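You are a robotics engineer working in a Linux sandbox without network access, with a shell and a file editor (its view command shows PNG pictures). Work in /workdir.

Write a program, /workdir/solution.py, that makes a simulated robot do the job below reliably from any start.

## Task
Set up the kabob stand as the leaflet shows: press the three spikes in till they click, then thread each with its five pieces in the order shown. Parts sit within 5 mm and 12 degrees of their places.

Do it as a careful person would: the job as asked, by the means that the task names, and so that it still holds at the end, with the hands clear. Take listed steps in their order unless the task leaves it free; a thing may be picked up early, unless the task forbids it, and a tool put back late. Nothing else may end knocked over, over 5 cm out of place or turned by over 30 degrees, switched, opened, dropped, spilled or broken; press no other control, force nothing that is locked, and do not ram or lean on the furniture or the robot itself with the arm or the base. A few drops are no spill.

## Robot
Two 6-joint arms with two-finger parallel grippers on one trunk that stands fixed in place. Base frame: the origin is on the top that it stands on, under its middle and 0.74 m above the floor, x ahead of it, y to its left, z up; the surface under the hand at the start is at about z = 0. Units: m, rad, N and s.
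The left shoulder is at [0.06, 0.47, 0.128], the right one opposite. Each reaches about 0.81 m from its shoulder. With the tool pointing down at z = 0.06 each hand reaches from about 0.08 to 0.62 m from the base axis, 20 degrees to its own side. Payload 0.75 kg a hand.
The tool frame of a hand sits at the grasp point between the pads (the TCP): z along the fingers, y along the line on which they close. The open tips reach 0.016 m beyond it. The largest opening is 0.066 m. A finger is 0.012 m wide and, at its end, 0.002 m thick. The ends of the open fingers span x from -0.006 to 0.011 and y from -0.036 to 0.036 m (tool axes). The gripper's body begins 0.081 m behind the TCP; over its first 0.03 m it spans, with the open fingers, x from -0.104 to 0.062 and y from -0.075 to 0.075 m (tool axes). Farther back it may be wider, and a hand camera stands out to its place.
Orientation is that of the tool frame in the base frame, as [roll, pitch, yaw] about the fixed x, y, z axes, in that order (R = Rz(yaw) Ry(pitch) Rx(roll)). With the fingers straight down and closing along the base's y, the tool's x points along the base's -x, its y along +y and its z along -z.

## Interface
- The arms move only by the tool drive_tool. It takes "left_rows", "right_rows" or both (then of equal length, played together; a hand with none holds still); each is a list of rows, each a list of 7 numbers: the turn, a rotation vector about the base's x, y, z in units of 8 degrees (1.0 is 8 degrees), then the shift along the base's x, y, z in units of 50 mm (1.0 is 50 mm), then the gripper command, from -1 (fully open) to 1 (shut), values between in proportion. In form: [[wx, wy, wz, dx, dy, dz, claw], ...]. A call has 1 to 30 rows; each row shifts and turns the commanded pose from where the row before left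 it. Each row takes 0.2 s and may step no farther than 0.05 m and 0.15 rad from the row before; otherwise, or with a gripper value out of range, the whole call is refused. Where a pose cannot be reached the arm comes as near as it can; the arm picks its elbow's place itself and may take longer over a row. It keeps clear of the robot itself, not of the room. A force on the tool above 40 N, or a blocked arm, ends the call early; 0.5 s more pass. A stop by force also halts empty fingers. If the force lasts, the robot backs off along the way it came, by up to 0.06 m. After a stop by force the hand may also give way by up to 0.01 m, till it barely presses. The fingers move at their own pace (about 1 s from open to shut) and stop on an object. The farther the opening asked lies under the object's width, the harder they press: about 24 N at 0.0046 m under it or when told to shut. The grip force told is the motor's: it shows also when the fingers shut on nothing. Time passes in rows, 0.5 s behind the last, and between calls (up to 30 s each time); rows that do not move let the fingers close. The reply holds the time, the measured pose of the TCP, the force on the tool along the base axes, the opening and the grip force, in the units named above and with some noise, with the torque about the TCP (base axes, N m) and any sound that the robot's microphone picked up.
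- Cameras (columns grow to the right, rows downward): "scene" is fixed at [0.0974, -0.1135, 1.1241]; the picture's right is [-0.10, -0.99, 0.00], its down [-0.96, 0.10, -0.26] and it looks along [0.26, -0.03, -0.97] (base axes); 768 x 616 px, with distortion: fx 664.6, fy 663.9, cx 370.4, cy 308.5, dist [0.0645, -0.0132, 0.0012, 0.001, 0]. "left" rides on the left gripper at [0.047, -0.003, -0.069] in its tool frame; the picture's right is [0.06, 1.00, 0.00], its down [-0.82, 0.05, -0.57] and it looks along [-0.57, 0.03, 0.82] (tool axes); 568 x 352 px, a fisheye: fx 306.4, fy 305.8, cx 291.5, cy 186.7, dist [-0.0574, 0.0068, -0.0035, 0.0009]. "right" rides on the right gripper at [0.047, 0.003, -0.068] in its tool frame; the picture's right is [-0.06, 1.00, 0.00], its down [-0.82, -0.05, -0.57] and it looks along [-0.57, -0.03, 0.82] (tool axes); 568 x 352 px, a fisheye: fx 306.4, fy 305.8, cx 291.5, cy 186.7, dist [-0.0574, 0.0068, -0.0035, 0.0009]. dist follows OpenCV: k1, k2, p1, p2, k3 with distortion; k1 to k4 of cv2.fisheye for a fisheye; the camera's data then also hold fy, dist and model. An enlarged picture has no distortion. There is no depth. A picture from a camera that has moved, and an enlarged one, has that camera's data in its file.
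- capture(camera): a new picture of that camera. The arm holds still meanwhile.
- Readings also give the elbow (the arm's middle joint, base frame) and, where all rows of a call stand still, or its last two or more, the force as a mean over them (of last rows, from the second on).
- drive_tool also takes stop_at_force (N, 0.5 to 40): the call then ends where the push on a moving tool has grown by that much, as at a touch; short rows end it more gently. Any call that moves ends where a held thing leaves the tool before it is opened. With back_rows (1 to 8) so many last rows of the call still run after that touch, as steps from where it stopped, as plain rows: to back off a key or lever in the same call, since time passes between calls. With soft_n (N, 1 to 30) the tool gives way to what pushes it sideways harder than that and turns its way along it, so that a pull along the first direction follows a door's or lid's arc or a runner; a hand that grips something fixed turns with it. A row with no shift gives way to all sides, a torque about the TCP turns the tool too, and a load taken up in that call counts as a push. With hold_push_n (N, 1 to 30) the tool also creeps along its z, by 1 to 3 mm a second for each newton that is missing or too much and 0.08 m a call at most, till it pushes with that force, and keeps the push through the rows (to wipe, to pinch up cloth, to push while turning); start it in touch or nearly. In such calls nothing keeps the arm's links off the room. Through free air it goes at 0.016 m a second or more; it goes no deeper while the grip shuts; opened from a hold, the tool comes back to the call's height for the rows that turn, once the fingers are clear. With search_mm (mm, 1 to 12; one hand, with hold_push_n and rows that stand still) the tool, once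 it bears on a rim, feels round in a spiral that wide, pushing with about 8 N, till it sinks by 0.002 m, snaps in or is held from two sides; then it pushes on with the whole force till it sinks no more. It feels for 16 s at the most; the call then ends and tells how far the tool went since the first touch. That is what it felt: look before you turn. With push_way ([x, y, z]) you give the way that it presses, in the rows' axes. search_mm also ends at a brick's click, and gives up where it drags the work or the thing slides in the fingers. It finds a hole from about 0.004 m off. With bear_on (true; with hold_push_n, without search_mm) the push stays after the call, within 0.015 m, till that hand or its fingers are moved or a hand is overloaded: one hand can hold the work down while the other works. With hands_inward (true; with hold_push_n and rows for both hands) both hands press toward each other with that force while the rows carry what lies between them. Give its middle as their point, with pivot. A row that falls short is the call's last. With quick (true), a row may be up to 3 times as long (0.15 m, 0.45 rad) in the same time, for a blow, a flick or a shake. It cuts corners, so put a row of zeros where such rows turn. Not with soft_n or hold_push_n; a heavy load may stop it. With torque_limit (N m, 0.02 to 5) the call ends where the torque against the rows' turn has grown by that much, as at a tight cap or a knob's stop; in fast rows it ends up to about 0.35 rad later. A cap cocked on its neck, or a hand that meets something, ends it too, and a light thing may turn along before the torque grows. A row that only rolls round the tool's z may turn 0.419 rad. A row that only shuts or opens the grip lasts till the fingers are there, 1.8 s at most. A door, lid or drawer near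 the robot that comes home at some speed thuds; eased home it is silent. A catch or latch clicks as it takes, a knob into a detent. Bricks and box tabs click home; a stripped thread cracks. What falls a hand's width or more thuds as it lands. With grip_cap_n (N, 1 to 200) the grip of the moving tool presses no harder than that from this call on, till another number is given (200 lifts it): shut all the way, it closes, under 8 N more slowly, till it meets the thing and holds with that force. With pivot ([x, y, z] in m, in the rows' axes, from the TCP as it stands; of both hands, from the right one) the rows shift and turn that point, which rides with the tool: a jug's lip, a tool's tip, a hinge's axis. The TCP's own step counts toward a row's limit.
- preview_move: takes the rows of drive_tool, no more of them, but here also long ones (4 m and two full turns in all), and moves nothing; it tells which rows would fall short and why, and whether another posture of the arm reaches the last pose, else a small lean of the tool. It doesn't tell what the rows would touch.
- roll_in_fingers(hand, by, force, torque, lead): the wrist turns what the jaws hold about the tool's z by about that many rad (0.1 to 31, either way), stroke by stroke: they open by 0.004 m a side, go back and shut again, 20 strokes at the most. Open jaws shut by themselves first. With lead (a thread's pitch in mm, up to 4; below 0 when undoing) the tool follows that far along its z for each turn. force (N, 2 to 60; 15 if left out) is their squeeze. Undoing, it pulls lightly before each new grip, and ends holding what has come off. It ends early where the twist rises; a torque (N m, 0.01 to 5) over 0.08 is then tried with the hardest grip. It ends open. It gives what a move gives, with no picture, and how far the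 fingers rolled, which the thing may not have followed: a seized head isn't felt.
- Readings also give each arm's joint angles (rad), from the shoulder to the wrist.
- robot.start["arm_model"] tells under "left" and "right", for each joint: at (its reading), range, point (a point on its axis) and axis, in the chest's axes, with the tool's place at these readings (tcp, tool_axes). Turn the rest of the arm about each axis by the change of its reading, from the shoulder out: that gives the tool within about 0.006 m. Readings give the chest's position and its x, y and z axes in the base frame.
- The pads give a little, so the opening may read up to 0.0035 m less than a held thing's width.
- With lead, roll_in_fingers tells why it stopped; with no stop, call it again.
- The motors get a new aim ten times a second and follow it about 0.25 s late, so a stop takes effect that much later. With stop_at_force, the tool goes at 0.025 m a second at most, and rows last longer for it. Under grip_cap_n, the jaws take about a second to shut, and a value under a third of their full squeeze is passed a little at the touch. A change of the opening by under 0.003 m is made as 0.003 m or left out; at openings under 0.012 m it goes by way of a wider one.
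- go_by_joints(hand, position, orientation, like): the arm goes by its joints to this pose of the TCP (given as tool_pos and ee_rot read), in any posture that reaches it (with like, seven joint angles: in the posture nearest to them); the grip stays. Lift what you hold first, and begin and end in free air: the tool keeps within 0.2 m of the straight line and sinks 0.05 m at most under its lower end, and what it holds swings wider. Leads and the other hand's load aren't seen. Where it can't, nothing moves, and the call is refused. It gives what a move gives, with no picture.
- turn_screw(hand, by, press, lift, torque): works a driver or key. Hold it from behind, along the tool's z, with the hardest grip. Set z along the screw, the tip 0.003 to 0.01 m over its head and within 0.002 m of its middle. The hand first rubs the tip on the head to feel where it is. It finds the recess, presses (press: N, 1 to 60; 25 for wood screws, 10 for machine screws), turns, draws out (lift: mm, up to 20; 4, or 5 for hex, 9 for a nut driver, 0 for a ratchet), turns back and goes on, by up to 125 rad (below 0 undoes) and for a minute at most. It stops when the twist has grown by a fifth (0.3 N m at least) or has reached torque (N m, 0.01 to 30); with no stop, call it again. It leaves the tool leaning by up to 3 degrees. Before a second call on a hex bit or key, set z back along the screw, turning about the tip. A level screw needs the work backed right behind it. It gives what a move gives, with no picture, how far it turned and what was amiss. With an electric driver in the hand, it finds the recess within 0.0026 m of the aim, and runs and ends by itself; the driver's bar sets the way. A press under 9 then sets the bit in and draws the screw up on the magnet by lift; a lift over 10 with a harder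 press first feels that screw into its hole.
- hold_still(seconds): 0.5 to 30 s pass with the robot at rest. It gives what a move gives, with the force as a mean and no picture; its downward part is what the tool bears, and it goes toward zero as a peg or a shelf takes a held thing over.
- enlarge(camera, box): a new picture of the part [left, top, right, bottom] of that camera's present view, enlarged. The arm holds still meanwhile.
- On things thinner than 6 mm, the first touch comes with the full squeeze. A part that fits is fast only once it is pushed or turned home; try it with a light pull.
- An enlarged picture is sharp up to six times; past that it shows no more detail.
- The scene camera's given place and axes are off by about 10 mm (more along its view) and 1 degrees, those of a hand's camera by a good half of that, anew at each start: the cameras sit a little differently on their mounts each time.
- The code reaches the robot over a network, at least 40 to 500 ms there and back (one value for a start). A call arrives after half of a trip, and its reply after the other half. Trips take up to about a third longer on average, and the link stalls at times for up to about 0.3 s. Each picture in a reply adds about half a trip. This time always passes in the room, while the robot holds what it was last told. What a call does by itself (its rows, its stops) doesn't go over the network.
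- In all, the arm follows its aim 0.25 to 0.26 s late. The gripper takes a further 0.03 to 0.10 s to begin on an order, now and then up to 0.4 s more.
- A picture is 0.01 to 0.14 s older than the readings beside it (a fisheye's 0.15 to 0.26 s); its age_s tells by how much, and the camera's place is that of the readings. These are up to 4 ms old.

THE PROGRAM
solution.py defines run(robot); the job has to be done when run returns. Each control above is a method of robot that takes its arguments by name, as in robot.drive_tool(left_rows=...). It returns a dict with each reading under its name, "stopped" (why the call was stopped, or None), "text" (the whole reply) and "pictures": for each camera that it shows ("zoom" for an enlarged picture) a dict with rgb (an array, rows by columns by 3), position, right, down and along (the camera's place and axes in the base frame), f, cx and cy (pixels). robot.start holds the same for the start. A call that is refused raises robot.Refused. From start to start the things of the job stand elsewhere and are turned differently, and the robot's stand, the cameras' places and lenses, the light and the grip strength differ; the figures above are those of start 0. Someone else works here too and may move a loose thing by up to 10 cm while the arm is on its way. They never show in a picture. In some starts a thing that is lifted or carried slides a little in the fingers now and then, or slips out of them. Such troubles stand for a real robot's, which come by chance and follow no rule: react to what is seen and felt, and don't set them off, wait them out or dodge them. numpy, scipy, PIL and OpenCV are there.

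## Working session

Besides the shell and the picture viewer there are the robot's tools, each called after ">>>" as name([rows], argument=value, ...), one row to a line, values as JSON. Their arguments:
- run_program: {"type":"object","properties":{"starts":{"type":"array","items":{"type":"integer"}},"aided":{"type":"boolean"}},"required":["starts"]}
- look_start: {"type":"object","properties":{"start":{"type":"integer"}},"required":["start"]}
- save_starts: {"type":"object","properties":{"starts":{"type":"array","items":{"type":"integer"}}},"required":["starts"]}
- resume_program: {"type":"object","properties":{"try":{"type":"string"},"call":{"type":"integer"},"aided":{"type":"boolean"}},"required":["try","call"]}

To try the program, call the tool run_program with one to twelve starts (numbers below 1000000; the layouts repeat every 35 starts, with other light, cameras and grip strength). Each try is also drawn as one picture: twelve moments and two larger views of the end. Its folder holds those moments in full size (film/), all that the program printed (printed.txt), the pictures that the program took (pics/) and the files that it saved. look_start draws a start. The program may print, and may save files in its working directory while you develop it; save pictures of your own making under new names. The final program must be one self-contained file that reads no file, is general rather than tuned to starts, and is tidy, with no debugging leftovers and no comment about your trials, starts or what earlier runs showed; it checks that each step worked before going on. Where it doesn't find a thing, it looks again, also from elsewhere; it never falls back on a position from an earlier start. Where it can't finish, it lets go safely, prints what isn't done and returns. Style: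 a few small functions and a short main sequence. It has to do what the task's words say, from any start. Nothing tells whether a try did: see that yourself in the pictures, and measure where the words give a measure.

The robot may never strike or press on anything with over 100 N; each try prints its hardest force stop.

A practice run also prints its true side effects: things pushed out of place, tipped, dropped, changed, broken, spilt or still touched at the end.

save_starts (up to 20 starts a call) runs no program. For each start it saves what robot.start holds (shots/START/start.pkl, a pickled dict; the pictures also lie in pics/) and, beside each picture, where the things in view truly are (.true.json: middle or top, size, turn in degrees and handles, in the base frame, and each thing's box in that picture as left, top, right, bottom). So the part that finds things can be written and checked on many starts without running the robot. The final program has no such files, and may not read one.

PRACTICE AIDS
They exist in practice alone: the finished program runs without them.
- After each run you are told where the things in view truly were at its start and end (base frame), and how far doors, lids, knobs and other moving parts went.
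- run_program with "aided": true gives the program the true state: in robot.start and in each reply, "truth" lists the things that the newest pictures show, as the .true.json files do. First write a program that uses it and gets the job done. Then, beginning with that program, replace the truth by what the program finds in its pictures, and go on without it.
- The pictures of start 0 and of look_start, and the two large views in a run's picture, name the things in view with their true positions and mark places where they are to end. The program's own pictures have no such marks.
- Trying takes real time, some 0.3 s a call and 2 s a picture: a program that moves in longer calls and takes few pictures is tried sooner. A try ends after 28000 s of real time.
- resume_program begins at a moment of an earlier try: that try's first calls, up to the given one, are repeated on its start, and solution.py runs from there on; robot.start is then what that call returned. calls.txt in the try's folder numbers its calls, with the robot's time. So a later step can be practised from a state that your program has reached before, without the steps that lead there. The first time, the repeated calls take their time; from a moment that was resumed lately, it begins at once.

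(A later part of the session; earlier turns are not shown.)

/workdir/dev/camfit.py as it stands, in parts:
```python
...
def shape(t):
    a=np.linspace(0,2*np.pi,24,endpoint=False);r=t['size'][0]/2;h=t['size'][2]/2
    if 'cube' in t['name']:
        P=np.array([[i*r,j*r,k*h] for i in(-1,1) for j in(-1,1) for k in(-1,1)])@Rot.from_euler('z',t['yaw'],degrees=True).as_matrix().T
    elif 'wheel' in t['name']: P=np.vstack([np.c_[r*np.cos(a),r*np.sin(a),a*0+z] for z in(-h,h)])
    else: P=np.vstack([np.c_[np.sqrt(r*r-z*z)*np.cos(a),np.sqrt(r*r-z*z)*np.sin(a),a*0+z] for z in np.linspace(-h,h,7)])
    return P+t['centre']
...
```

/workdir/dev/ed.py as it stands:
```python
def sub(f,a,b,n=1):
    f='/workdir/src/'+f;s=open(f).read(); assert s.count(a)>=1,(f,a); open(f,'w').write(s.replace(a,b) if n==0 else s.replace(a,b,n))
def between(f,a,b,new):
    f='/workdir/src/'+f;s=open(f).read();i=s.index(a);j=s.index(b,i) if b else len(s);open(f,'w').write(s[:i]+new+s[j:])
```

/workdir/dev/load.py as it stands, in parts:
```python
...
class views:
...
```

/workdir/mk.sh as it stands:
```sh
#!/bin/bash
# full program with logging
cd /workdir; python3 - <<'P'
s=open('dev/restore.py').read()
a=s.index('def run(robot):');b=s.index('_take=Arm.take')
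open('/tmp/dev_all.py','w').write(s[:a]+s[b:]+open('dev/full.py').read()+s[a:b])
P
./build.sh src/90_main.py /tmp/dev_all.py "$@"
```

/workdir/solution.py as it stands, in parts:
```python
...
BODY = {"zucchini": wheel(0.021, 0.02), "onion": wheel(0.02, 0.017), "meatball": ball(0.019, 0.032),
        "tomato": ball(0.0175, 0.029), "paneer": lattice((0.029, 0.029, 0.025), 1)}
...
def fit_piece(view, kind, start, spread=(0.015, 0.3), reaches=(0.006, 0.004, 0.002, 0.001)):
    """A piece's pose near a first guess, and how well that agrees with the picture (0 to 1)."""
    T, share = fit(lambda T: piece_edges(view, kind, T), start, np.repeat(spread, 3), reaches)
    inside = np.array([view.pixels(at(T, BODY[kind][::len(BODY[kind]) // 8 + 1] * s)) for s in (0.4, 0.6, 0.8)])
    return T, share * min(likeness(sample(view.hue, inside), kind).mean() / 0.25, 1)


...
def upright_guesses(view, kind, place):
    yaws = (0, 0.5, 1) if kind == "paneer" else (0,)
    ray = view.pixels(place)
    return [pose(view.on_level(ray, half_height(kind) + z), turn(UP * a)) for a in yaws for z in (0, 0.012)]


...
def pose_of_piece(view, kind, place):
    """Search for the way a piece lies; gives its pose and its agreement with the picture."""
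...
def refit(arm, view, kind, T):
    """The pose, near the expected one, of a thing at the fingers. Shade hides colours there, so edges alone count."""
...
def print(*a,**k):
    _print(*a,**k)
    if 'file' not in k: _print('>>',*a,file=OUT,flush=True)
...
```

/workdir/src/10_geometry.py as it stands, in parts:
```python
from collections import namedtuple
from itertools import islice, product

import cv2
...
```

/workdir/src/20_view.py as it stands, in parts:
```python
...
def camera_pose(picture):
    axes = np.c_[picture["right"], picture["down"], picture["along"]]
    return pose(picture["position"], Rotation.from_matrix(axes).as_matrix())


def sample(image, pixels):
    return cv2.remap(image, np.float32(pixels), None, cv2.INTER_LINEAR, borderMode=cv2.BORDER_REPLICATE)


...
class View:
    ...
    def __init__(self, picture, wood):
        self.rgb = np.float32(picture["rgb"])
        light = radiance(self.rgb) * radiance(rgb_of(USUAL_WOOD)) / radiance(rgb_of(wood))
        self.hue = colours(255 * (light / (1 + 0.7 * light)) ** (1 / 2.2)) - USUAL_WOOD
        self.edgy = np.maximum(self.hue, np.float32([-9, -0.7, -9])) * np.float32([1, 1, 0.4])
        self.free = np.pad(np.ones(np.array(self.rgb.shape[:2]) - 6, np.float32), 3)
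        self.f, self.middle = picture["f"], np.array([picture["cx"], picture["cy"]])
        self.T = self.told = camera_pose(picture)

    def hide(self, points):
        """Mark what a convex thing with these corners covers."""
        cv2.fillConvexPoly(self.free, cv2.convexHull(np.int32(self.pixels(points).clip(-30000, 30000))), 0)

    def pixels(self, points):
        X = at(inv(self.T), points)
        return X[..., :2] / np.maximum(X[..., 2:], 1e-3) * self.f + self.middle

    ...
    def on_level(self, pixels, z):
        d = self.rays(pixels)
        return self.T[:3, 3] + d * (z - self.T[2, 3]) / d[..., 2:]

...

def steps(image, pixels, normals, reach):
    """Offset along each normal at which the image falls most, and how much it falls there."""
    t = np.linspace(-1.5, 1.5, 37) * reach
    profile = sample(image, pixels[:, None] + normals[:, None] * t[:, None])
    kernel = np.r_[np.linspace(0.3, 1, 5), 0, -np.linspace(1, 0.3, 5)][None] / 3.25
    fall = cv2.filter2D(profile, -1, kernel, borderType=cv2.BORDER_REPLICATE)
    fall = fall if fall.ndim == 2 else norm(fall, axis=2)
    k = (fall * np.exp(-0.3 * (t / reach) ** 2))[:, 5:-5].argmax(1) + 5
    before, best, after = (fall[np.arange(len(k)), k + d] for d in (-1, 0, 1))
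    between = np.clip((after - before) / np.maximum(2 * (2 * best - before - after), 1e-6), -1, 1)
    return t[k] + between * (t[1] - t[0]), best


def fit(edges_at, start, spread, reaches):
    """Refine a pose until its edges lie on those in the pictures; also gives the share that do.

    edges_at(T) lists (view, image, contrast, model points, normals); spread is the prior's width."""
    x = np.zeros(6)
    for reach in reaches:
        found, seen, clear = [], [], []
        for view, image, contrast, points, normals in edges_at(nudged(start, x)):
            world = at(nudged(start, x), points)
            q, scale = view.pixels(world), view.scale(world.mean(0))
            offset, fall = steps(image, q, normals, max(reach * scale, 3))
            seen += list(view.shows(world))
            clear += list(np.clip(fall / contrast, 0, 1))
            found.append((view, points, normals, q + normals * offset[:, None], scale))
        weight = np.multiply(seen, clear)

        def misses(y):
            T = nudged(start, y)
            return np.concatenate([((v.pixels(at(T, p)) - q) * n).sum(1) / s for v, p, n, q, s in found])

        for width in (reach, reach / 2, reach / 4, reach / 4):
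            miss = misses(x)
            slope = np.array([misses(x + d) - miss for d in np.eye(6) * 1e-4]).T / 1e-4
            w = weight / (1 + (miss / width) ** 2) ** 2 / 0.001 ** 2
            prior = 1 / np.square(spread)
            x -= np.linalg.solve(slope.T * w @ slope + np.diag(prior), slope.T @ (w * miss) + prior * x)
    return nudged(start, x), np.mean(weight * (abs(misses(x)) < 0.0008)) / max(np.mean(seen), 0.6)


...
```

```bash
cd /workdir && cat src/60_steps.py src/70_job.py src/90_main.py src/05_dbg.py
```

```text
# ---------------------------------------------------------------- looking closely

def righted(T, slack):
    """The same lie with the axis pointing up, and just upright if it is within the slack (rad) of that."""
    T = T @ pose(R=turn([np.pi * (T[2, 2] < 0), 0, 0]))
    return pose(T[:3, 3], turn(bearing(T[:3, 0]) * UP)) if T[2, 2] > np.cos(slack) else T


def refit(arm, view, kind, T):
    """The pose, near the expected one, of a thing at the fingers. Shade hides colours there, so edges alone count."""
    if kind == "spike":
        return fit_spike(view, T)
    R, ball, found = arm.tool[:3, :3], kind in BALLS, []
    squash = R @ np.diag(SQUASH if kind == "meatball" and arm.opening == 0 else [1, 1, 1]) @ R.T
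    for x, z, pitch in sorted(product((0, -0.008, 0.008), (0, -0.008, 0.008), (0, -0.4, 0.4)[:3 - 2 * ball]), key=np.count_nonzero):
        found.append(fit(lambda T: piece_edges(view, kind, T, squash), nudged(T, np.r_[R @ [x, 0, z], R[:, 1] * pitch]),
                         np.repeat((0.005, 0.01 if ball else 0.15), 3), (0.006, 0.004, 0.002, 0.001)))
        if found[-1][1] > 0.85:
            break
    P, agreement = max(found, key=lambda f: f[1] - 0.1 * norm(turn_between(T, f[0])) - 15 * norm((T - f[0])[:3, 3]))
    return follow_hole(view, kind, P, R, squash) if ball else P, agreement


def follow_hole(view, kind, T, R, squash):
    """A ball's outline does not tell its lie: turn it, chiefly about the line between the pads, to where its hole shows."""
    turns = lattice((0.4, 1.6, 0), 0.04)
    attitudes = np.array([turn(vector) @ T[:3, :3] for vector in turns[:, :2] @ [np.cross(R[:, 1], T[:3, 2]), R[:, 1]]])
    darkness = hole_darkness(view, kind, T[:3, 3], attitudes, squash) - 0.2 * norm(turns, axis=1)
    return pose(T[:3, 3], attitudes[darkness.argmax()]) if darkness.max() > 0.25 else T


def inspect_piece(table, arm, piece):
    """Look at a piece from nearby; gives it anew, with just where and how it lies."""
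    turn_to(table.arms, arm).opening = OPEN
    kind, near, seen = piece.kind, piece.place, None
    for swing, back in ((0, 0.11), (0.4, 0.22), (-0.4, 0.22)):
        arm.face(near, swing, back)
        note_pieces(table, [arm.look(near, 0.14)], 0.2)
        piece = min((p for p in table.pieces if p.kind == kind), key=lambda p: norm(p.place - near) - 0.05 * p.score)
        if norm(piece.place - near) > 0.15:
            continue
        view = table.hide_stacks(arm.look(piece.place, 0.055))
        T, agreement = pose_of_piece(view, kind, piece.place)
        turned, darkness = turn_to_hole(view, kind, T) if kind in BALLS else (T, 1)
        dbg('  inspect', arm.name, kind, T[:3, 3].round(3), turned[:3, 2].round(2), round(agreement, 2), round(darkness, 2))
        if agreement > 0.6:
            seen, near, piece.axis_known = piece, T[:3, 3], darkness > 0.25
            piece.T = righted(turned if piece.axis_known else T, 0.25 if kind in BALLS else 0.12)
            piece.score, piece.seen_by, piece.view = 4.0, arm, view
            view.hide(piece.cloud)
            if piece.axis_known:
                break
    if seen not in table.pieces:
        raise Trouble(f"a {kind} is not where it was seen")
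    seen.score = 1.0
    return seen


def inspect_spike(table, arm, spike):
    turn_to(table.arms, arm).opening = OPEN
    for swing in (0, 0.3, -0.3):
        arm.face(spike.place, swing, 0.22)
        T, agreement = fit_spike(arm.look([spike.place, spike.place + 0.1 * UP], 0.04), spike.T, 0.02)
        dbg('  inspect spike', arm.name, (T[:3, 3] - spike.place).round(4), T[:3, 2].round(3), round(agreement, 2))
        if agreement > 0.6:
            spike.T, spike.seen_by = righted(T, 0.15), arm
            return
    raise Trouble("a spike is not where it was seen")


def holds(arm, kind):
    """Whether the fingers are shut as far apart as that kind of thing is wide."""
    sizes = 2 * (BODY[kind].max(0) if kind in BODY else np.array([SHAFT_R]))
    return arm.opening == 0 and 0.5 * sizes.min() < arm.width < sizes.max() + 0.003


def see_in_hand(arm, kind, H, also=()):
    """Measure where a thing sits in the hand; also gives the picture, which takes in some other points."""
    view = arm.look([*at(arm.tool @ H, CLOUD[kind][:60:3]), *also], 0.022)
    T, agreement = refit(arm, view, kind, arm.tool @ H)
    x = inv(arm.tool) @ T
    dbg('  in hand', ((x - H)[:3, 3] * 1000).round(1), np.degrees(turn_between(H, x)).round(1), round(agreement, 2), arm.width)
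    if agreement < 0.35 or not holds(arm, kind):
        raise Trouble(f"the {kind} has left its place in the hand")
    view.hide(at(T, CLOUD[kind]))
    return inv(arm.tool) @ T, view


def is_seated(table, arm, index, kind):
    """Whether a piece of this kind is seen to lie on top of a spike's stack."""
    seat = table.seat(index, len(table.stacks[index]) - 1)
    for swing in (0, 0.3, -0.3):
        arm.face(seat[:3, 3], swing, 0.2)
        view = arm.look(seat[:3, 3], 0.04)
        T, agreement = best_fit(view, kind, [moved(seat, d) for d in np.r_[np.eye(3), -np.eye(3)] * 0.003], spread=(0.004, 0.1))
        dbg('  seated', ((T - seat)[:3, 3] * 1000).round(1), np.degrees(turn_between(seat, T)).round(1), round(agreement, 2))
        if agreement > 0.55 and norm((T - seat)[:3, 3]) < 0.01:
            return True
    return False


# ---------------------------------------------------------------- handling

FOOD_GRIP, FULL_GRIP, PRESS_LIMIT = 3.5, 200.0, 32.0


def come_over(arm, kind, T, height):
    """Come from above to a height over a pose; a spike's length is passed on the way."""
    arm.travel(moved(T, UP * (SPIKE_LENGTH + 0.01 if kind == "spike" else 0.06)), 0.005)
    if not arm.lower(moved(T, UP * height), 0.04):
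        raise Trouble(f"the {arm.name} hand's way down is blocked")


def lift(arm, top):
    """Draw the hand straight up to a height, gently at first."""
    T, step = arm.tool, 0.015
    for _ in range(12):
        if arm.tool[2, 3] > top - 0.015:
            return
        arm.drive([moved(T, UP * (min(arm.tool[2, 3] + step, top) - T[2, 3]))], 0.02)
        step = min(2 * step, 0.05)


def take(table, thing, plan):
    """Grip a thing and lift it; gives its pose in the hand."""
    arm, kind, spike = plan.arm, thing.kind, thing.kind == "spike"
    arm.opening = opening_for(kind)
    come_over(arm, kind, plan.tool, 0.025 if spike else 0.04)
    T, agreement = refit(arm, arm.look(thing.cloud[::5], 0.02), kind, thing.T)
    shift = T[:3, 3] - thing.place
    dbg('  pregrasp', (shift * 1000).round(1), round(agreement, 2))
    if agreement < 0.5 or norm(shift) > 0.015:
        raise Trouble(f"the {kind} has moved")
    G, thing.T = moved(plan.tool, shift), moved(plan.frame if plan.direct else thing.T, shift)
    arm.settle(moved(G, UP * (arm.tool - G)[2, 3]), 0.0015)
    if not arm.lower(G, 0.013) and arm.tool[2, 3] > G[2, 3] + 0.004:
        table.fixtures = np.r_[table.fixtures, at(arm.tool, FINGER_TIP + np.outer([-1, 1], [0, arm.opening / 2 + 0.002, 0]))]
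        raise Trouble(f"the fingers met something beside the {kind}")
    arm.grip(0, FULL_GRIP if spike else FOOD_GRIP)
    dbg('  grip', ((arm.tool - G)[:3, 3] * 1000).round(1), arm.width, arm.reply[arm.name + '_grip_force'])
    if not holds(arm, kind):
        raise Trouble(f"the fingers did not close on the {kind}")
    H = inv(arm.tool) @ thing.T
    H[1, 3] = 0
    lift(arm, G[2, 3] + 0.065)
    return see_in_hand(arm, kind, H)[0]


def let_go(arm, kind):
    """Open the hand and draw it clear."""
    arm.grip(opening_for(kind))
    lift(arm, TRAVEL_Z - 0.02)


def set_down(arm, kind, T):
    come_over(arm, kind, T, 0.03)
    arm.lower(T, 0.01)
    let_go(arm, kind)


def stand_spike(table, arm, spike, H, index):
    """Stand the held spike in a socket."""
    put = plan_put(table, arm, spike, headings("spike", table.seat(index, -1)), inv(H))
    if not put:
        raise Trouble("the spike cannot be brought to its socket")
    seat, rim = put[2], (SOCKET_Z - SEATED_Z) * UP
    come_over(arm, "spike", put[1], 0.03)
    for _ in range(3):
        H, view = see_in_hand(arm, "spike", H, [seat[:3, 3], seat[:3, 3] + 0.12 * UP])
        view.free[3:-3, 3:-3] = 1
        socket, share = max((fit_socket(view, seat[:3, 3] + rim + d) for d in lattice((0.01, 0.01, 0), 0.005)), key=lambda f: f[1])
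        dbg('  socket', ((socket - socket_row(table.pan)[index]) * 1000).round(1), round(share, 2))
        if share < 0.6:
            raise Trouble("the socket is not where it was")
        seat = pose(socket - rim, seat[:3, :3])
        arm.settle(moved(seat @ inv(H), 0.024 * UP), 0.0007)
        if arm.lower(moved(seat @ inv(H), 0.005 * UP), 0.008):
            return
        lift(arm, (seat @ inv(H))[2, 3] + 0.04)
    raise Trouble("the spike does not enter its socket")


def press_home(arm):
    """Press the held spike down until it clicks, giving way to what pushes the hand sideways."""
    R = arm.tool[:3, :3]
    for _ in range(25):
        if arm.clicked or arm.force[2] > PRESS_LIMIT:
            break
        if arm.drive([pose(arm.tool[:3, 3] + arm.force * [2e-4, 2e-4, 0] - 0.004 * UP, R)], 0.005, rest=1):
            break
    dbg('  pressed', arm.clicked, arm.force, arm.tool[:3, 3].round(4))
    arm.unload()
    if not arm.clicked:
        raise Trouble("the spike did not click")


def aim_at_tip(arm, kind, H, over, spike):
    """Measure the spike's tip, from two places, and the held piece; gives the tip's offset and the piece's pose in the hand."""
    tip, views = at(spike, SPIKE_LENGTH * UP), []
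    arm.travel(max((over @ inv(H) @ pose([0, aside, 0]) for aside in (-0.035, 0.035)), key=arm.leeway), 0.006)
    for _ in range(2):
        H, view = see_in_hand(arm, kind, H, [tip - 0.045 * UP])
        views.append(view)
        arm.settle(over @ inv(H), 0.002)
    shift, agreement = fit_tip(views, spike)
    dbg('  tip', (shift * 1000).round(1), round(agreement, 2))
    if agreement < 0.6:
        raise Trouble("the spike is not where it was")
    return shift, H


def thread(table, arm, piece, H, index):
    """Bring the held piece down over a spike and let it go there."""
    kind, spike = piece.kind, table.seat(index, -1)
    seats = headings(kind, table.seat(index, len(table.stacks[index]) - 1))
    for _ in range(3):
        put = plan_put(table, arm, piece, seats, inv(H))
        if not put:
            raise Trouble(f"the {kind} cannot be brought to its spike")
        bottom = put[1] @ H
        over = pose(at(spike, (SPIKE_LENGTH + half_height(kind) + 0.033) * UP), bottom[:3, :3])
        shift, H = aim_at_tip(arm, kind, H, over, spike)
        over, bottom = moved(over, shift) @ inv(H), moved(bottom, shift) @ inv(H)
        dbg('  thread', arm.name, np.degrees(angles_of(over)).round(), 'drop', round((bottom @ H - put[2])[2, 3] - shift[2], 3))
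        arm.settle(over, 0.0008)
        arm.lower(moved(over, -0.024 * UP), 0.013)
        if arm.lower(moved(over, -0.055 * UP), 0.008):
            before, H = H, see_in_hand(arm, kind, H)[0]
            if norm((H - before)[:3, 3]) < 0.004 and norm(turn_between(before, H)) < 0.45:
                lowest = next(z for z in np.arange(0, 0.2, 0.005)
                              if z > 0.06 or room(arm, moved(bottom, z * UP), opening_for(kind), table.obstacles(piece) + shift) > 0.002)
                arm.lower(moved(bottom, lowest * UP), 0.025)
                return let_go(arm, kind)
        arm.failed.append(put[1])
        lift(arm, over[2, 3])
    raise Trouble(f"the {kind} does not go onto its spike")


# ---------------------------------------------------------------- the job

def give_back(arm, kind, plan):
    """After a mishap: return what the hand still holds to where it was taken, and draw clear."""
    arm.failed.append(plan.tool)
    if holds(arm, kind):
        lift(arm, TRAVEL_Z)
        set_down(arm, kind, plan.tool)
    else:
        let_go(arm, kind)


def add_spike(table, index):
    for _ in range(8):
        if table.stacks[index]:
            return
        plan, spike, goal = plan_spike(table, index)
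        if spike.seen_by is not plan.arm:
            inspect_spike(table, plan.arm, spike)
            continue
        arm = turn_to(table.arms, plan.arm)
        dbg('SPIKE', index, goal, arm.name, np.degrees(angles_of(plan.tool)).round())
        try:
            H, arm.clicked = take(table, spike, plan), False
            stand_spike(table, arm, spike, H, goal)
            if goal == index:
                press_home(arm)
        except Trouble:
            give_back(arm, "spike", plan)
            raise
        spike.T, spike.seen_by = table.seat(goal, -1), None
        if arm.clicked:
            table.spikes.remove(spike)
            table.stacks[goal].append("spike")
        let_go(arm, "spike")
    raise Trouble("a spike does not get to its socket")


def choose_piece(table, index, kind, puts):
    """A closely seen piece for a spike, and the plan to take it. Pieces go to the spikes in their order across the table."""
    rank = sum(kind not in stack for stack in table.stacks[:index])
    places = sorted((p.place for p in table.pieces if p.kind == kind), key=lambda place: place[1])
    for k in sorted(range(len(places)), key=lambda k: abs(k - rank)):
        piece = min((p for p in table.pieces if p.kind == kind), key=lambda p: norm(p.place - places[k]))
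        for _ in range(4):
            plan = plan_piece(table, piece, puts)
            arm = plan.arm if plan else piece.seen_by or min(table.arms, key=lambda a: norm(a.shoulder - piece.place))
            if piece.seen_by is arm:
                break
            piece = inspect_piece(table, arm, piece)
        if plan and piece.seen_by is plan.arm:
            return piece, plan
    raise Trouble(f"no {kind} is seen that can be taken")


def add_piece(table, index):
    layer = len(table.stacks[index]) - 1
    kind = LAYERS[index][layer]
    puts = plan_puts(table, Thing(kind, pose()), table.seat(index, layer))
    for _ in range(5):
        piece, plan = choose_piece(table, index, kind, puts)
        arm, H = turn_to(table.arms, plan.arm), None
        dbg('PIECE', layer, index, kind, arm.name, np.degrees(angles_of(plan.tool)).round(), 'direct' if plan.direct else 'relay', arm.reply['t'])
        spot = None if plan.direct else plan_set_down(table, piece, plan, puts)
        try:
            H = take(table, piece, plan)
            if plan.direct:
                thread(table, arm, piece, H, index)
            else:
                set_down(arm, kind, spot)
                piece.T = spot @ H
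        except Trouble as trouble:
            print(trouble)
            give_back(arm, kind, plan)
        piece.seen_by = piece.view = None
        if plan.direct and H is not None and is_seated(table, arm, index, kind):
            table.pieces.remove(piece)
            return table.stacks[index].append(kind)
    raise Trouble(f"the {kind} is not on its spike")


def persist(table, step, index):
    """Do a step; after each failure look over the whole table again, from other places."""
    for shift in (0.0, 0.2, -0.1, 0.3, 0.1):
        try:
            return step(table, index)
        except Trouble as trouble:
            print(f"{trouble}; looking again")
            table.pieces = []
            note_pieces(table, look_round(table.arms, shift))
    step(table, index)


def find_pan(robot, arms, attempt):
    """Find the pan and calibrate both arms on its sockets."""
    turn_to(arms, None)
    views = look_round(arms, 0.1 * attempt) if attempt % 2 else [scene_view(robot)]
    row, _ = find_row(views, np.array([0.4, 0, SOCKET_Z]), 0.45, socket_score, SOCKET_GAP, 0.004)
    pan, spread = row_pose(row), [0.015, 0.015, 0.03]
    for arm in sorted(arms, key=lambda arm: abs(arm.shoulder[1] - pan[1])):
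        pan, spread = calibrate(turn_to(arms, arm), pan, spread), [0.001, 0.001, 0.003]
    return pan


def explore(robot, arms):
    """Learn where everything is."""
    for attempt in range(4):
        try:
            table = Table(arms, find_pan(robot, arms, attempt))
            views = look_round(arms, 0.1 * attempt)
            note_fixtures(table, views)
            note_pieces(table, views)
            table.spots = bare_spots(views)
            return table
        except Trouble as trouble:
            print(f"{trouble}; looking again")
    raise Trouble("the pan and the spikes were not found")


def build(table):
    rack = np.mean([spike.place for spike in table.spikes], 0)
    for index in np.argsort(-norm(socket_row(table.pan) - rack, axis=1)):
        persist(table, add_spike, index)
    for _, index in product(OUTER, range(3)):
        persist(table, add_piece, index)


def run(robot):
    arms, table = (Arm(robot, "left"), Arm(robot, "right")), None
    try:
        table = explore(robot, arms)
        build(table)
        print("done: three spikes clicked in, five pieces seen seated on each")
    except (Trouble, robot.Refused) as trouble:
        print(f"stopped: {trouble}")
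        for name, layers, stack in zip(("right", "middle", "left"), LAYERS, table.stacks if table else [[]] * 3):
            print(f"not done at the {name} socket:", ", ".join(("spike", *layers)[len(stack):]) or "nothing")
    for arm in arms:
        try:
            arm.park()
        except (Trouble, robot.Refused) as trouble:
            print(f"the {arm.name} arm is not parked: {trouble}")
import pickle
def dbg(*a): print(*a, flush=True)
```

```bash
cd /workdir && cat dev/restore.py dev/full.py dev/held1.py dev/load.py dev/ed.py dev/holds.py; ls runs
```

```text
import re

VIEWS=[];TRUTH=[None];TAG=[""]
_enl=Arm.enlarge
def _enlarge(self,box):
    v=_enl(self,box)
    VIEWS.append(dict(arm=self.name,T=v.T,tool=self.tool,width=self.width,f=v.f,cx=v.middle[0],cy=v.middle[1],png=cv2.imencode('.png',np.uint8(v.rgb))[1],t=self.reply['t'],wood=np.median(self.woods[-5:],0),truth=TRUTH[0],tag=TAG[0]))
    v.index=len(VIEWS)-1
    return v
Arm.enlarge=_enlarge
_sih=see_in_hand
def see_in_hand(arm,kind,H,*a,**k):
    TAG[0]=(kind,H)
    try: return _sih(arm,kind,H,*a,**k)
    finally: TAG[0]=''
def dump(): pickle.dump(VIEWS,open('views.pkl','wb'))
def restore(robot, folder):
    np.set_printoptions(suppress=True,linewidth=200,precision=4)
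    log=pickle.load(open(f'/workdir/runs/{folder}/log.pkl','rb'))
    robot.start=log['start']
    arms=Arm(robot,'left'),Arm(robot,'right')
    r=robot.hold_still(seconds=.5)
    for a in arms:
        a.errors=log.get(a.name,a.errors);a.woods=log.get('woods',{}).get(a.name,a.woods);a.take(r)
    return arms,log
def st(a,tag=''):
    r=a.reply
    dbg(tag,a.tool[:3,3].round(4),np.degrees(angles_of(a.tool)).round(1),'F',r[a.name+'_wrist_force'],'w',a.width,r[a.name+'_grip_force'],r['stopped'] or '',*[l for l in r['text'].split('\n') if not l.startswith(('left_','right_','t:','chest','left joints','right joints'))])
def run(robot):
    try: main(robot)
    finally: dump()
_take=Arm.take
LOG=open('drives.txt','w')
def _take2(self,reply):
    _take(self,reply)
    if hasattr(self,'mount'):
        print(round(reply['t'],1),self.name[0],(self.told[:3,3]*1000).round(1),'lead','[0] [0]',self.force,self.width,reply[self.name+'_grip_force'],reply[self.name+'_joint angles'],reply['stopped'] or '',*[l for l in reply['text'].split('\n') if not re.match('left_|right_|t:|chest|left joints|right joints|stopped',l)],file=LOG,flush=True)
Arm.take=_take2
def save(table,name='table.pkl'):
    for t in table.pieces+table.spikes: t.view=None
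    pickle.dump(dict(start=table.arms[0].robot.start,left=table.arms[0].errors,right=table.arms[1].errors,pan=table.pan,stacks=table.stacks,pieces=[(p.kind,p.T) for p in table.pieces],spikes=[p.T for p in table.spikes],spots=table.spots,woods={a.name:a.woods for a in table.arms},fixtures=table.fixtures),open('log.pkl','wb'))
def restore_table(robot,folder):
    arms,log=restore(robot,folder);table=Table(arms,log['pan'])
    table.stacks,table.spots,table.fixtures=log['stacks'],log['spots'],log['fixtures']
    table.pieces=[Thing(*p) for p in log['pieces']];table.spikes=[Thing('spike',T) for T in log['spikes']]
    return table
_run=run
import traceback,sys,time
_explore=explore
TABLE=[None]
def explore(robot,arms):
    TABLE[0]=_explore(robot,arms);return TABLE[0]
OUT=open('log.txt','w')
def dbg(*a): print(*a,file=OUT,flush=True)
_print=print
def print(*a,**k):
    _print(*a,**k)
    if 'file' not in k: _print('>>',*a,file=OUT,flush=True)
def main(robot):
    np.set_printoptions(suppress=True,linewidth=200,precision=4)
    try: _run(robot)
    finally:
        if TABLE[0]: save(TABLE[0])
import sys;sys.path.insert(0,'dev')
from load import *
import solution as S
from solution import *
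from multiprocessing import Pool
np.set_printoptions(suppress=True,precision=1,linewidth=200)
D=pickle.load(open('/tmp/holds.pkl','rb'))
def mk(d,mask=False):
    T=inv(d['tool'])@d['T']
    v=View(dict(rgb=cv2.imdecode(d['png'],1),f=d['f'],cx=d['cx'],cy=d['cy'],position=T[:3,3],right=T[:3,0],down=T[:3,1],along=T[:3,2]),d['wood'])
    if mask:
        for side in (1,-1): v.hide((FINGER+[0,d['width']/2,0])*[1,side,1])
    return v
def held(v,kind,H,first):
    ball=kind in BALLS;sq=np.diag(SQUASH if kind=='meatball' else [1,1,1]);found=[]
    spread=[.004,.002,.004,.01,.01,.01] if ball else [.004,.002,.004,.02,.12,.02]
    for x,z,p in sorted(product((0,-.007,.007),(0,-.007,.007),(0,-.35,.35)[:3-2*ball]),key=np.count_nonzero):
        found.append(fit(lambda T:piece_edges(v,kind,T,sq),nudged(H,np.r_[x,0,z,0,p,0]),spread,(.004,.002,.001)))
        if found[0][1]>.9: break
    P,a=max(found,key=lambda f:f[1]-.3*norm(turn_between(H,f[0]))-20*norm((H-f[0])[:3,3]))
    if ball: P=follow_hole(v,kind,P,np.eye(3),sq)
    return P,a
def job(d):
    run,kind,lean,idx,ds=d;H=H0=inv(hold_of(kind,lean));s=f'{run[9:]} {kind[:3]} {idx[0]}:'
    for k,x in enumerate(ds[:4]):
        P,a=held(mk(x),kind,H,k==0);e=(P-H)[:3,3]*1000
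        s+=f' |{e[0]:.0f},{e[1]:.0f},{e[2]:.0f} {np.degrees(turn_between(H,P))[1]:.0f}° {a*100:.0f}';H=P
    return s
if __name__=='__main__':
    for s in Pool(2).map(job,sorted(D,key=lambda d:d[1])): print(s.replace('-0,','0,').replace('-0 ','0 ').replace('-0°','0°'))
import json,glob,cv2,numpy as np,sys
sys.path.insert(0,'/workdir')
def pic(f):
    j=json.load(open(f[:-4]+'.json')); 
    j['rgb']=cv2.imread(f)[...,::-1].copy()
    return j
import pickle
class views:
    def __init__(self,run): self.D=pickle.load(open(f'/workdir/runs/{run}/views.pkl','rb'))
    def __len__(self): return len(self.D)
    def __getitem__(self,i):
        import solution as S
        d=self.D[i];T=d['T'];rgb=cv2.imdecode(d['png'],1);wood=d.get('wood',S.USUAL_WOOD)
        v=S.View(dict(rgb=rgb,f=d['f'],cx=d['cx'],cy=d['cy'],position=T[:3,3],right=T[:3,0],down=T[:3,1],along=T[:3,2]),wood)
        for side in (1,-1): v.hide(S.at(d['tool'],(S.FINGER+[0,d['width']/2,0])*[1,side,1]))
        v.tool,v.width,v.arm,v.t=d['tool'],d['width'],d['arm'],d['t'];v.extra=d
        return v
def draw(v,pts=(),name='/tmp/a.png',col=(0,255,0),im=None):
    if im is None: im=np.uint8(v.rgb)[...,::-1].copy()
    for p in v.pixels(np.reshape(pts,(-1,3))):
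        if abs(p).max()<3000: cv2.circle(im,tuple(np.int32(np.round(p*8))),9,col,-1,cv2.LINE_AA,3)
    if name: cv2.imwrite(name,im)
    return im
def mont(ims,n=3,sc=.7,name='/tmp/m.png'):
    ims=[cv2.resize(i,None,fx=sc,fy=sc,interpolation=cv2.INTER_AREA if sc<1 else cv2.INTER_CUBIC) for i in ims]
    H=max(i.shape[0] for i in ims);W=max(i.shape[1] for i in ims);R=(len(ims)+n-1)//n
    M=np.zeros((R*H,n*W,3),np.uint8)
    for k,i in enumerate(ims): M[k//n*H:k//n*H+i.shape[0],k%n*W:k%n*W+i.shape[1]]=i
    cv2.imwrite(name,M)
def sub(f,a,b,n=1):
    f='/workdir/src/'+f;s=open(f).read(); assert s.count(a)>=1,(f,a); open(f,'w').write(s.replace(a,b) if n==0 else s.replace(a,b,n))
def between(f,a,b,new):
    f='/workdir/src/'+f;s=open(f).read();i=s.index(a);j=s.index(b,i) if b else len(s);open(f,'w').write(s[:i]+new+s[j:])
import sys;sys.path.insert(0,'dev')
from load import *
from solution import *
import re
def holds_of(run):
    V=views(run);L=open(f'runs/{run}/log.txt').read().split('\n');P=[]
    for l in L:
        m=re.match(r'PIECE \d \d (\w+) (\w+) \[(.*)\] (\w+) (.*)',l)
        if m: P.append((m[1],m[2],[float(x) for x in m[3].split()],m[4],float(m[5])))
    out=[]
    for p,q in zip(P,P[1:]+[(0,0,0,0,1e9)]):
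        idx=[i for i,d in enumerate(V.D) if p[4]<d['t']<q[4] and d['arm']==p[1] and .02<d['width']<2*BODY[p[0]][:,0].max()+.002]
        if idx and p[3]=='direct' and p[2][1]>18 and abs(p[2][2])<1: out.append((p[0],np.radians(p[2][1]),idx))
    return V,out
if __name__=='__main__':
    D=[]
    for run in ('027_start5','027_start18','027_start21'):
        V,out=holds_of(run)
        for kind,lean,idx in out: D.append((run,kind,lean,idx,[V.D[i] for i in idx]))
    pickle.dump(D,open('/tmp/holds.pkl','wb'));print(len(D),sum(len(d[3]) for d in D))
002_start1
004_start0
005_start0
006_start0
006_start10
006_start2
007_start0
007_start21
007_start4
007_start9
008_start0
008_start11
008_start21
008_start4
009_start0
009_start21
010_start0
011_start0
012_start0
013_start0
014_start0
015_start11
015_start21
015_start29
015_start3
015_start34
015_start5
016_start5
017_start11
017_start21
017_start29
017_start3
017_start34
018_start0
019_start0
020_start0
021_start0
022_start0
023_start0
024_start0
025_start0
026_start5
027_start18
027_start21
027_start29
027_start5
```

```bash
cd /workdir && cat dev/held2.py dev/held3.py | head -80; cat dev/show.py dev/brief.py dev/ls.py
```

```text
from held1 import *
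ims=[]
for run,kind,lean,idx,ds in D:
    if (run[9:],idx[0]) in (('5',122),('18',96),('18',112),('18',183),('21',84),('21',108)):
        H=inv(hold_of(kind,lean))
        for k,x in enumerate(ds[:4]):
            v=mk(x);H,a=held(v,kind,H,0)
            if k in (0,2,3):
                sq=np.diag(SQUASH if kind=='meatball' else [1,1,1])
                v.rgb=np.clip(v.rgb*1.6,0,255);im=draw(v,at(H,piece_edges(v,kind,H,sq)[0][3]),None)
                im=draw(v,at(H,circle(.0035,half_height(kind)*sq[0,0],12)),None,(255,255,0),im)
                c=np.int32(v.pixels(H[:3,3]));im=cv2.copyMakeBorder(im,200,200,200,200,0);r=int(v.scale(H[:3,3])*.028)
                ims.append(cv2.resize(im[c[1]+200-r:c[1]+200+r,c[0]+200-r:c[0]+200+r],(210,210),interpolation=cv2.INTER_AREA))
mont(ims,6,1)
from held1 import *
import held1
M=[(lean,[mk(x) for x in ds[:3]]) for run,kind,lean,idx,ds in D if kind=='meatball']
def job(p):
    s,h,mode=p;A=[];E=[]
    body=ball(.019,.032)*[1,1,h]
    def edges(v,T):
        o=outline(v,T,body@T[:3,:3].T@np.diag([1,s,1])@T[:3,:3],60)
        return [(v,v.hue[...,0]+v.hue[...,1],.12,*o)] if mode==0 else [(v,v.edgy,.1,*o)]
    for lean,vs in M:
        H=inv(hold_of('meatball',lean))
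        for v in vs:
            T,a=max((fit(lambda T:edges(v,T),moved(H,[x,0,z]),[.004,.002,.004,.01,.01,.01],(.004,.002,.001)) for x in (0,-.004) for z in (0,-.004,.004)),key=lambda f:f[1])
            A.append(a);E.append((T-H)[:3,3]*1000)
    E=np.array(E).reshape(-1,3,3)
    return p,round(float(np.mean(A)),3),round(float(np.min(A)),2),E.mean((0,1)),E.std(1).mean(0),E.mean(1).std(0)
for r in Pool(2).map(job,list(product((.82,.86,.9,.94),(.94,1),(0,1)))): print(*r)
import sys;sys.path.insert(0,'dev')
from load import *
ims=[];n=int(sys.argv[1]);sc=float(sys.argv[2])
for a in sys.argv[3:]:
    if '_' in a: V=views(a);continue
    d=V.D[int(a)];ims.append(cv2.imdecode(d['png'],1)[...,::-1].copy());cv2.putText(ims[-1],a,(5,40),0,1.3,(0,255,255),3)
mont(ims,n,sc)
import sys,re
# compact log: lines round events only
for run in sys.argv[1:]:
    L=open(f'/workdir/runs/{run}/log.txt').read().split('\n');keep=set()
    for i,l in enumerate(L):
        if l.startswith('>>'):
            j=i
            while j>0 and not L[j].startswith(('PIECE','SPIKE')) and not (j<i and L[j].startswith('>>')): j-=1
            keep|=set(range(j,i+1))
    print('=====',run)
    for i in sorted(keep): print(i,re.sub(r' +',' ',L[i].replace('[ ','[').replace(' ]',']')))
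import sys,pickle
V=pickle.load(open(f'runs/{sys.argv[1]}/views.pkl','rb'))
for i,v in enumerate(V):
    if float(sys.argv[2])<v['t']<float(sys.argv[3]) and not 0.27<v['tool'][2,3]: print(i,v['arm'][0],round(v['t']),round(v['width']*1000),(v['tool'][:3,3]*1000).astype(int),end=' | ')
```

```bash
cd /workdir && cat > dev/grain1.py <<'E'
import sys;sys.path.insert(0,'dev')
from load import *
from solution import *
np.set_printoptions(suppress=True,precision=3,linewidth=200)
def grain(v):
    e=v.edgy[::2,::2];return float(np.median(norm(v.edgy[3::4,3::4][:-1,:-1]-v.edgy[::4,::4][:len(v.edgy[3::4])-1,:v.edgy[3::4,3::4].shape[1]-1],axis=2)))
for run in ('027_start5','027_start18','027_start21','027_start29'):
    V=views(run);G=[];Z=[]
    for i in range(20,len(V),3):
        v=V[i];G.append(grain(v));Z.append(v.f)
    G=np.array(G);Z=np.array(Z);print(run,len(V),V[30].rgb.shape,np.percentile(G,[5,25,50,75,95,100]),np.percentile(Z,[5,50,95]))
V=views('027_start21');print([ (i,round(grain(V[i]),3),round(V[i].f)) for i in (182,183,184,185)])
E
python3 dev/grain1.py; python3 dev/show.py 3 0.6 027_start21 182 183 184
```

```text
027_start5 457 (568, 568, 3) [0.012 0.016 0.02  0.023 0.034 0.049] [ 262.3  520.3 1786.2]
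027_start18 199 (568, 568, 3) [0.009 0.012 0.017 0.02  0.024 0.026] [ 262.3   530.05 2018.97]
027_start21 353 (568, 568, 3) [0.017 0.028 0.033 0.038 0.047 0.05 ] [ 262.3   434.6  1880.95]
027_start29 147 (568, 568, 3) [0.02  0.023 0.025 0.028 0.031 0.036] [262.3  262.3  885.11]
[(182, 0.036, 1666), (183, 0.05, 646), (184, 0.035, 633), (185, 0.028, 1373)]
```

View /tmp/m.png

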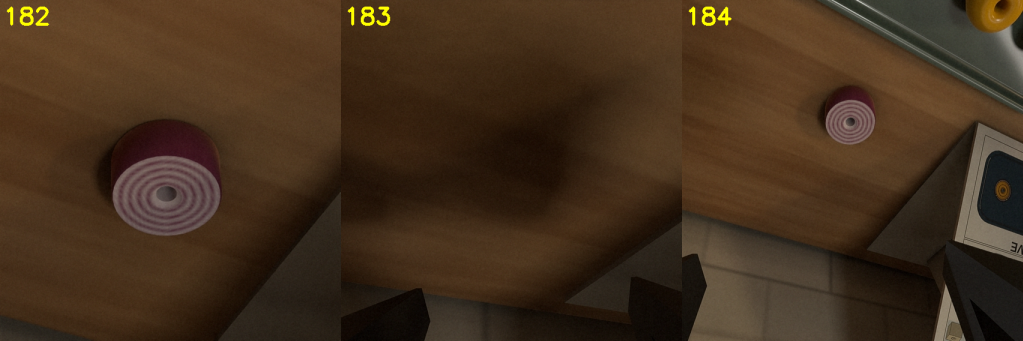

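```bash
cd /workdir && python3 - <<'E'
import sys;sys.path.insert(0,'dev')
from ed import *
sub('10_geometry.py','from collections import namedtuple\n','from collections import namedtuple\nfrom copy import copy\n')
between('20_view.py','def steps(','    kernel = np.r_[np.lin','''def steps(image, pixels, normals, reach, breadth):
    """Offset along each normal at which the image, averaged over some breadth, falls most, and by how much."""
    t = np.linspace(-1.5, 1.5, 37) * reach
    lines, across = pixels[:, None] + normals[:, None] * t[:, None], normals[:, None] @ [[0, 1], [-1, 0]]
    profile = sum(sample(image, lines + across * s * breadth) for s in (-0.5, -0.25, 0, 0.25, 0.5)) / 5
''')
sub('20_view.py','steps(image, q, normals, max(reach * scale, 3))','steps(image, q, normals, max(reach * scale, 3), 0.0025 * scale)')
sub('20_view.py','''        self.free = np.pad(np.ones(np.array(self.rgb.shape[:2]) - 6, np.float32), 3)
        self.f, self.middle = picture["f"], np.array([picture["cx"], picture["cy"]])
        self.T = self.told = camera_pose(picture)
''','''        self.f, self.middle = picture["f"], np.array([picture["cx"], picture["cy"]])
        self.T = self.told = camera_pose(picture)
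        self.unhide()

    def unhide(self):
        self.free = np.pad(np.ones(np.array(self.rgb.shape[:2]) - 6, np.float32), 3)
        return self
''')
E
./mk.sh; cat > dev/grain2.py <<'E'
import sys;sys.path.insert(0,'dev')
from load import *
from solution import *
np.set_printoptions(suppress=True,precision=3,linewidth=200)
V=views('027_start21')
class A: pass
v=V[182];T,a=pose_of_piece(v,'onion',v.on_level([280,290],.0085));print(T[:3,3],T[:3,2],a)
v=V[183];arm=A();arm.tool=v.tool;arm.opening=.05
for k in BODY: print(k,refit(arm,v,k,T)[1])
v=V[189]
for T0 in upright_guesses(v,'onion',v.on_level([284,284],.0085)):
    T,a=fit_piece(v,'onion',T0);print(T[:3,3],T[:3,2],a)
E
python3 dev/grain2.py; time python3 dev/held1.py | awk '{print}' | cut -c1-110 | head -50
```

```text
[ 0.679 -0.13   0.007] [0.018 0.    1.   ] 0.988095223903656
zucchini 0.36300745606422424
onion 0.4666748046875
meatball 0.23583512008190155
tomato 0.4365028142929077
paneer 0.40953007340431213
[0.177 0.146 0.004] [ 0.008 -0.022  1.   ] 0.8942598700523376
[0.176 0.151 0.018] [-0.015  0.135  0.991] 0.7713848352432251
5 mea 122: |-3,-2,0 0° 65 |-1,0,2 0° 69 |-1,0,1 0° 72 |0,0,-1 -18° 88
5 mea 330: |-3,1,-1 0° 78 |0,0,0 0° 84 |0,0,-1 0° 87 |0,0,0 -9° 92
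18 mea 96: |-2,1,0 -7° 70 |0,1,0 2° 72 |0,0,0 2° 74 |-1,0,0 -9° 61
18 mea 112: |-2,1,-1 -9° 72 |0,0,1 7° 57 |-3,1,5 0° 64 |1,0,-1 -9° 72
18 mea 183: |-4,1,-2 -7° 72 |-3,-1,3 5° 63 |0,0,1 0° 67 |-5,-1,-6 -30° 68
21 mea 92: |-2,1,0 0° 81 |0,0,0 -2° 77 |1,0,0 0° 77 |0,0,-1 -7° 79
21 mea 108: |-3,0,2 -2° 81 |1,0,-1 -2° 91 |0,0,-1 2° 83 |0,0,-1 -16° 93
5 oni 71: |-1,-1,1 0° 100 |0,1,0 1° 92 |0,0,0 0° 96 |0,0,0 0° 97
5 oni 338: |-2,-1,0 1° 99 |0,0,1 1° 99 |0,0,0 0° 100 |1,0,1 0° 99
5 oni 354: |-2,1,0 -2° 99 |0,0,0 0° 90 |0,0,0 0° 91 |-2,0,1 -5° 100
18 oni 73: |-1,-2,0 0° 100 |0,1,-1 0° 100 |1,0,1 0° 97 |0,0,1 0° 100
18 oni 123: |4,-3,9 0° 100 |0,1,1 0° 95 |0,0,-1 0° 91
18 oni 139: |0,-2,-1 0° 99 |0,0,0 0° 98 |0,0,0 0° 98 |1,0,0 5° 98
21 oni 73: |-2,0,0 -1° 100 |1,0,1 0° 91 |1,0,0 0° 91 |-1,0,1 -4° 96
21 oni 116: |-3,0,-2 -1° 100 |1,0,1 0° 100 |0,0,0 0° 99 |0,0,0 0° 100
21 oni 194: |-1,0,-1 0° 99 |0,0,1 1° 96 |0,0,0 0° 100 |-2,0,0 -10° 94
5 pan 148: |-1,-3,0 -2° 98 |0,2,1 1° 89 |1,0,0 0° 100 |-1,0,0 0° 89
5 pan 362: |1,-2,-2 -1° 97 |1,0,0 0° 95 |0,0,0 -1° 88 |-6,0,1 -5° 79
5 pan 400: |0,-1,-1 -1° 92 |1,-1,0 -1° 92 |0,0,0 0° 93 |0,0,0 0° 94
5 pan 416: |-2,2,1 -1° 97 |-2,-1,-2 -1° 94 |2,1,1 1° 97 |-10,0,-2 -11° 83
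18 pan 104: |2,2,3 -3° 99 |0,-2,1 0° 94 |0,0,-1 0° 80 |0,0,1 1° 91
18 pan 147: |-1,0,-1 -1° 84 |0,1,-1 -1° 97 |1,0,1 0° 96 |0,0,-1 0° 99
18 pan 163: |-2,1,-1 0° 87 |-1,1,0 -2° 98 |0,0,0 0° 97 |0,0,0 0° 100
21 pan 100: |0,0,1 0° 99 |1,0,0 0° 94 |1,0,0 1° 92 |-1,-1,0 -2° 94
21 pan 202: |-2,0,-1 -1° 86 |-1,0,1 1° 99 |0,0,0 0° 93 |-10,0,0 -8° 85
21 pan 221: |-1,-1,-1 1° 92 |2,0,0 0° 93 |0,0,0 1° 92 |0,0,0 0° 96
5 tom 346: |-3,0,0 0° 95 |0,0,1 5° 95 |0,0,0 -2° 97 |0,0,0 0° 95
5 tom 430: |-1,1,0 0° 100 |-1,-2,-1 0° 95 |-1,0,0 0° 97 |1,0,0 0° 95
5 tom 452: |-1,-3,-2 -2° 97 |-2,1,0 0° 97 |0,0,1 0° 100 |0,0,0 0° 97
18 tom 131: |-3,0,0 0° 97 |0,0,1 2° 88 |0,0,-2 0° 92 |-1,0,1 0° 93
18 tom 175: |-2,-3,6 -5° 97 |0,0,0 0° 93 |0,0,0 0° 93 |0,0,0 0° 90
18 tom 194: |-3,2,0 2° 81 |0,0,-1 -7° 85 |0,0,0 2° 93 |0,0,0 -5° 88
21 tom 124: |-4,-1,1 0° 90 |-1,1,2 0° 91 |0,0,0 0° 95 |1,0,-2 -5° 90
5 zuc 63: |-1,-2,-1 1° 99 |0,1,0 0° 99 |0,0,1 0° 99 |-1,0,0 -4° 100
5 zuc 79: |-2,-2,-1 0° 99 |0,2,1 0° 99 |0,0,0 0° 98 |0,0,0 0° 100
5 zuc 408: |-1,-2,-1 1° 99 |0,0,0 0° 98 |0,0,0 0° 100 |0,0,0 0° 100
18 zuc 65: |-1,-2,-2 0° 99 |0,0,0 0° 100 |0,1,0 0° 100 |0,0,0 0° 98
18 zuc 85: |-1,2,-1 1° 100 |-1,0,1 0° 98 |0,0,0 0° 97
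18 zuc 155: |-2,-2,-1 0° 99 |0,-1,0 0° 100 |0,0,0 0° 98 |1,0,-2 10° 98
21 zuc 63: |-3,0,0 -7° 100 |1,0,0 0° 100 |0,0,0 0° 100 |0,0,1 -5° 100
21 zuc 84: |0,-1,1 1° 58 |0,0,2 0° 47 |0,0,0 -3° 50 |-1,0,6 -6° 57
21 zuc 229: |-2,0,-1 0° 99 |0,1,1 0° 100 |0,0,0 0° 99 |0,-1,0 0° 98
real	0m7.566s
user	0m13.866s
sys	0m0.234s
```

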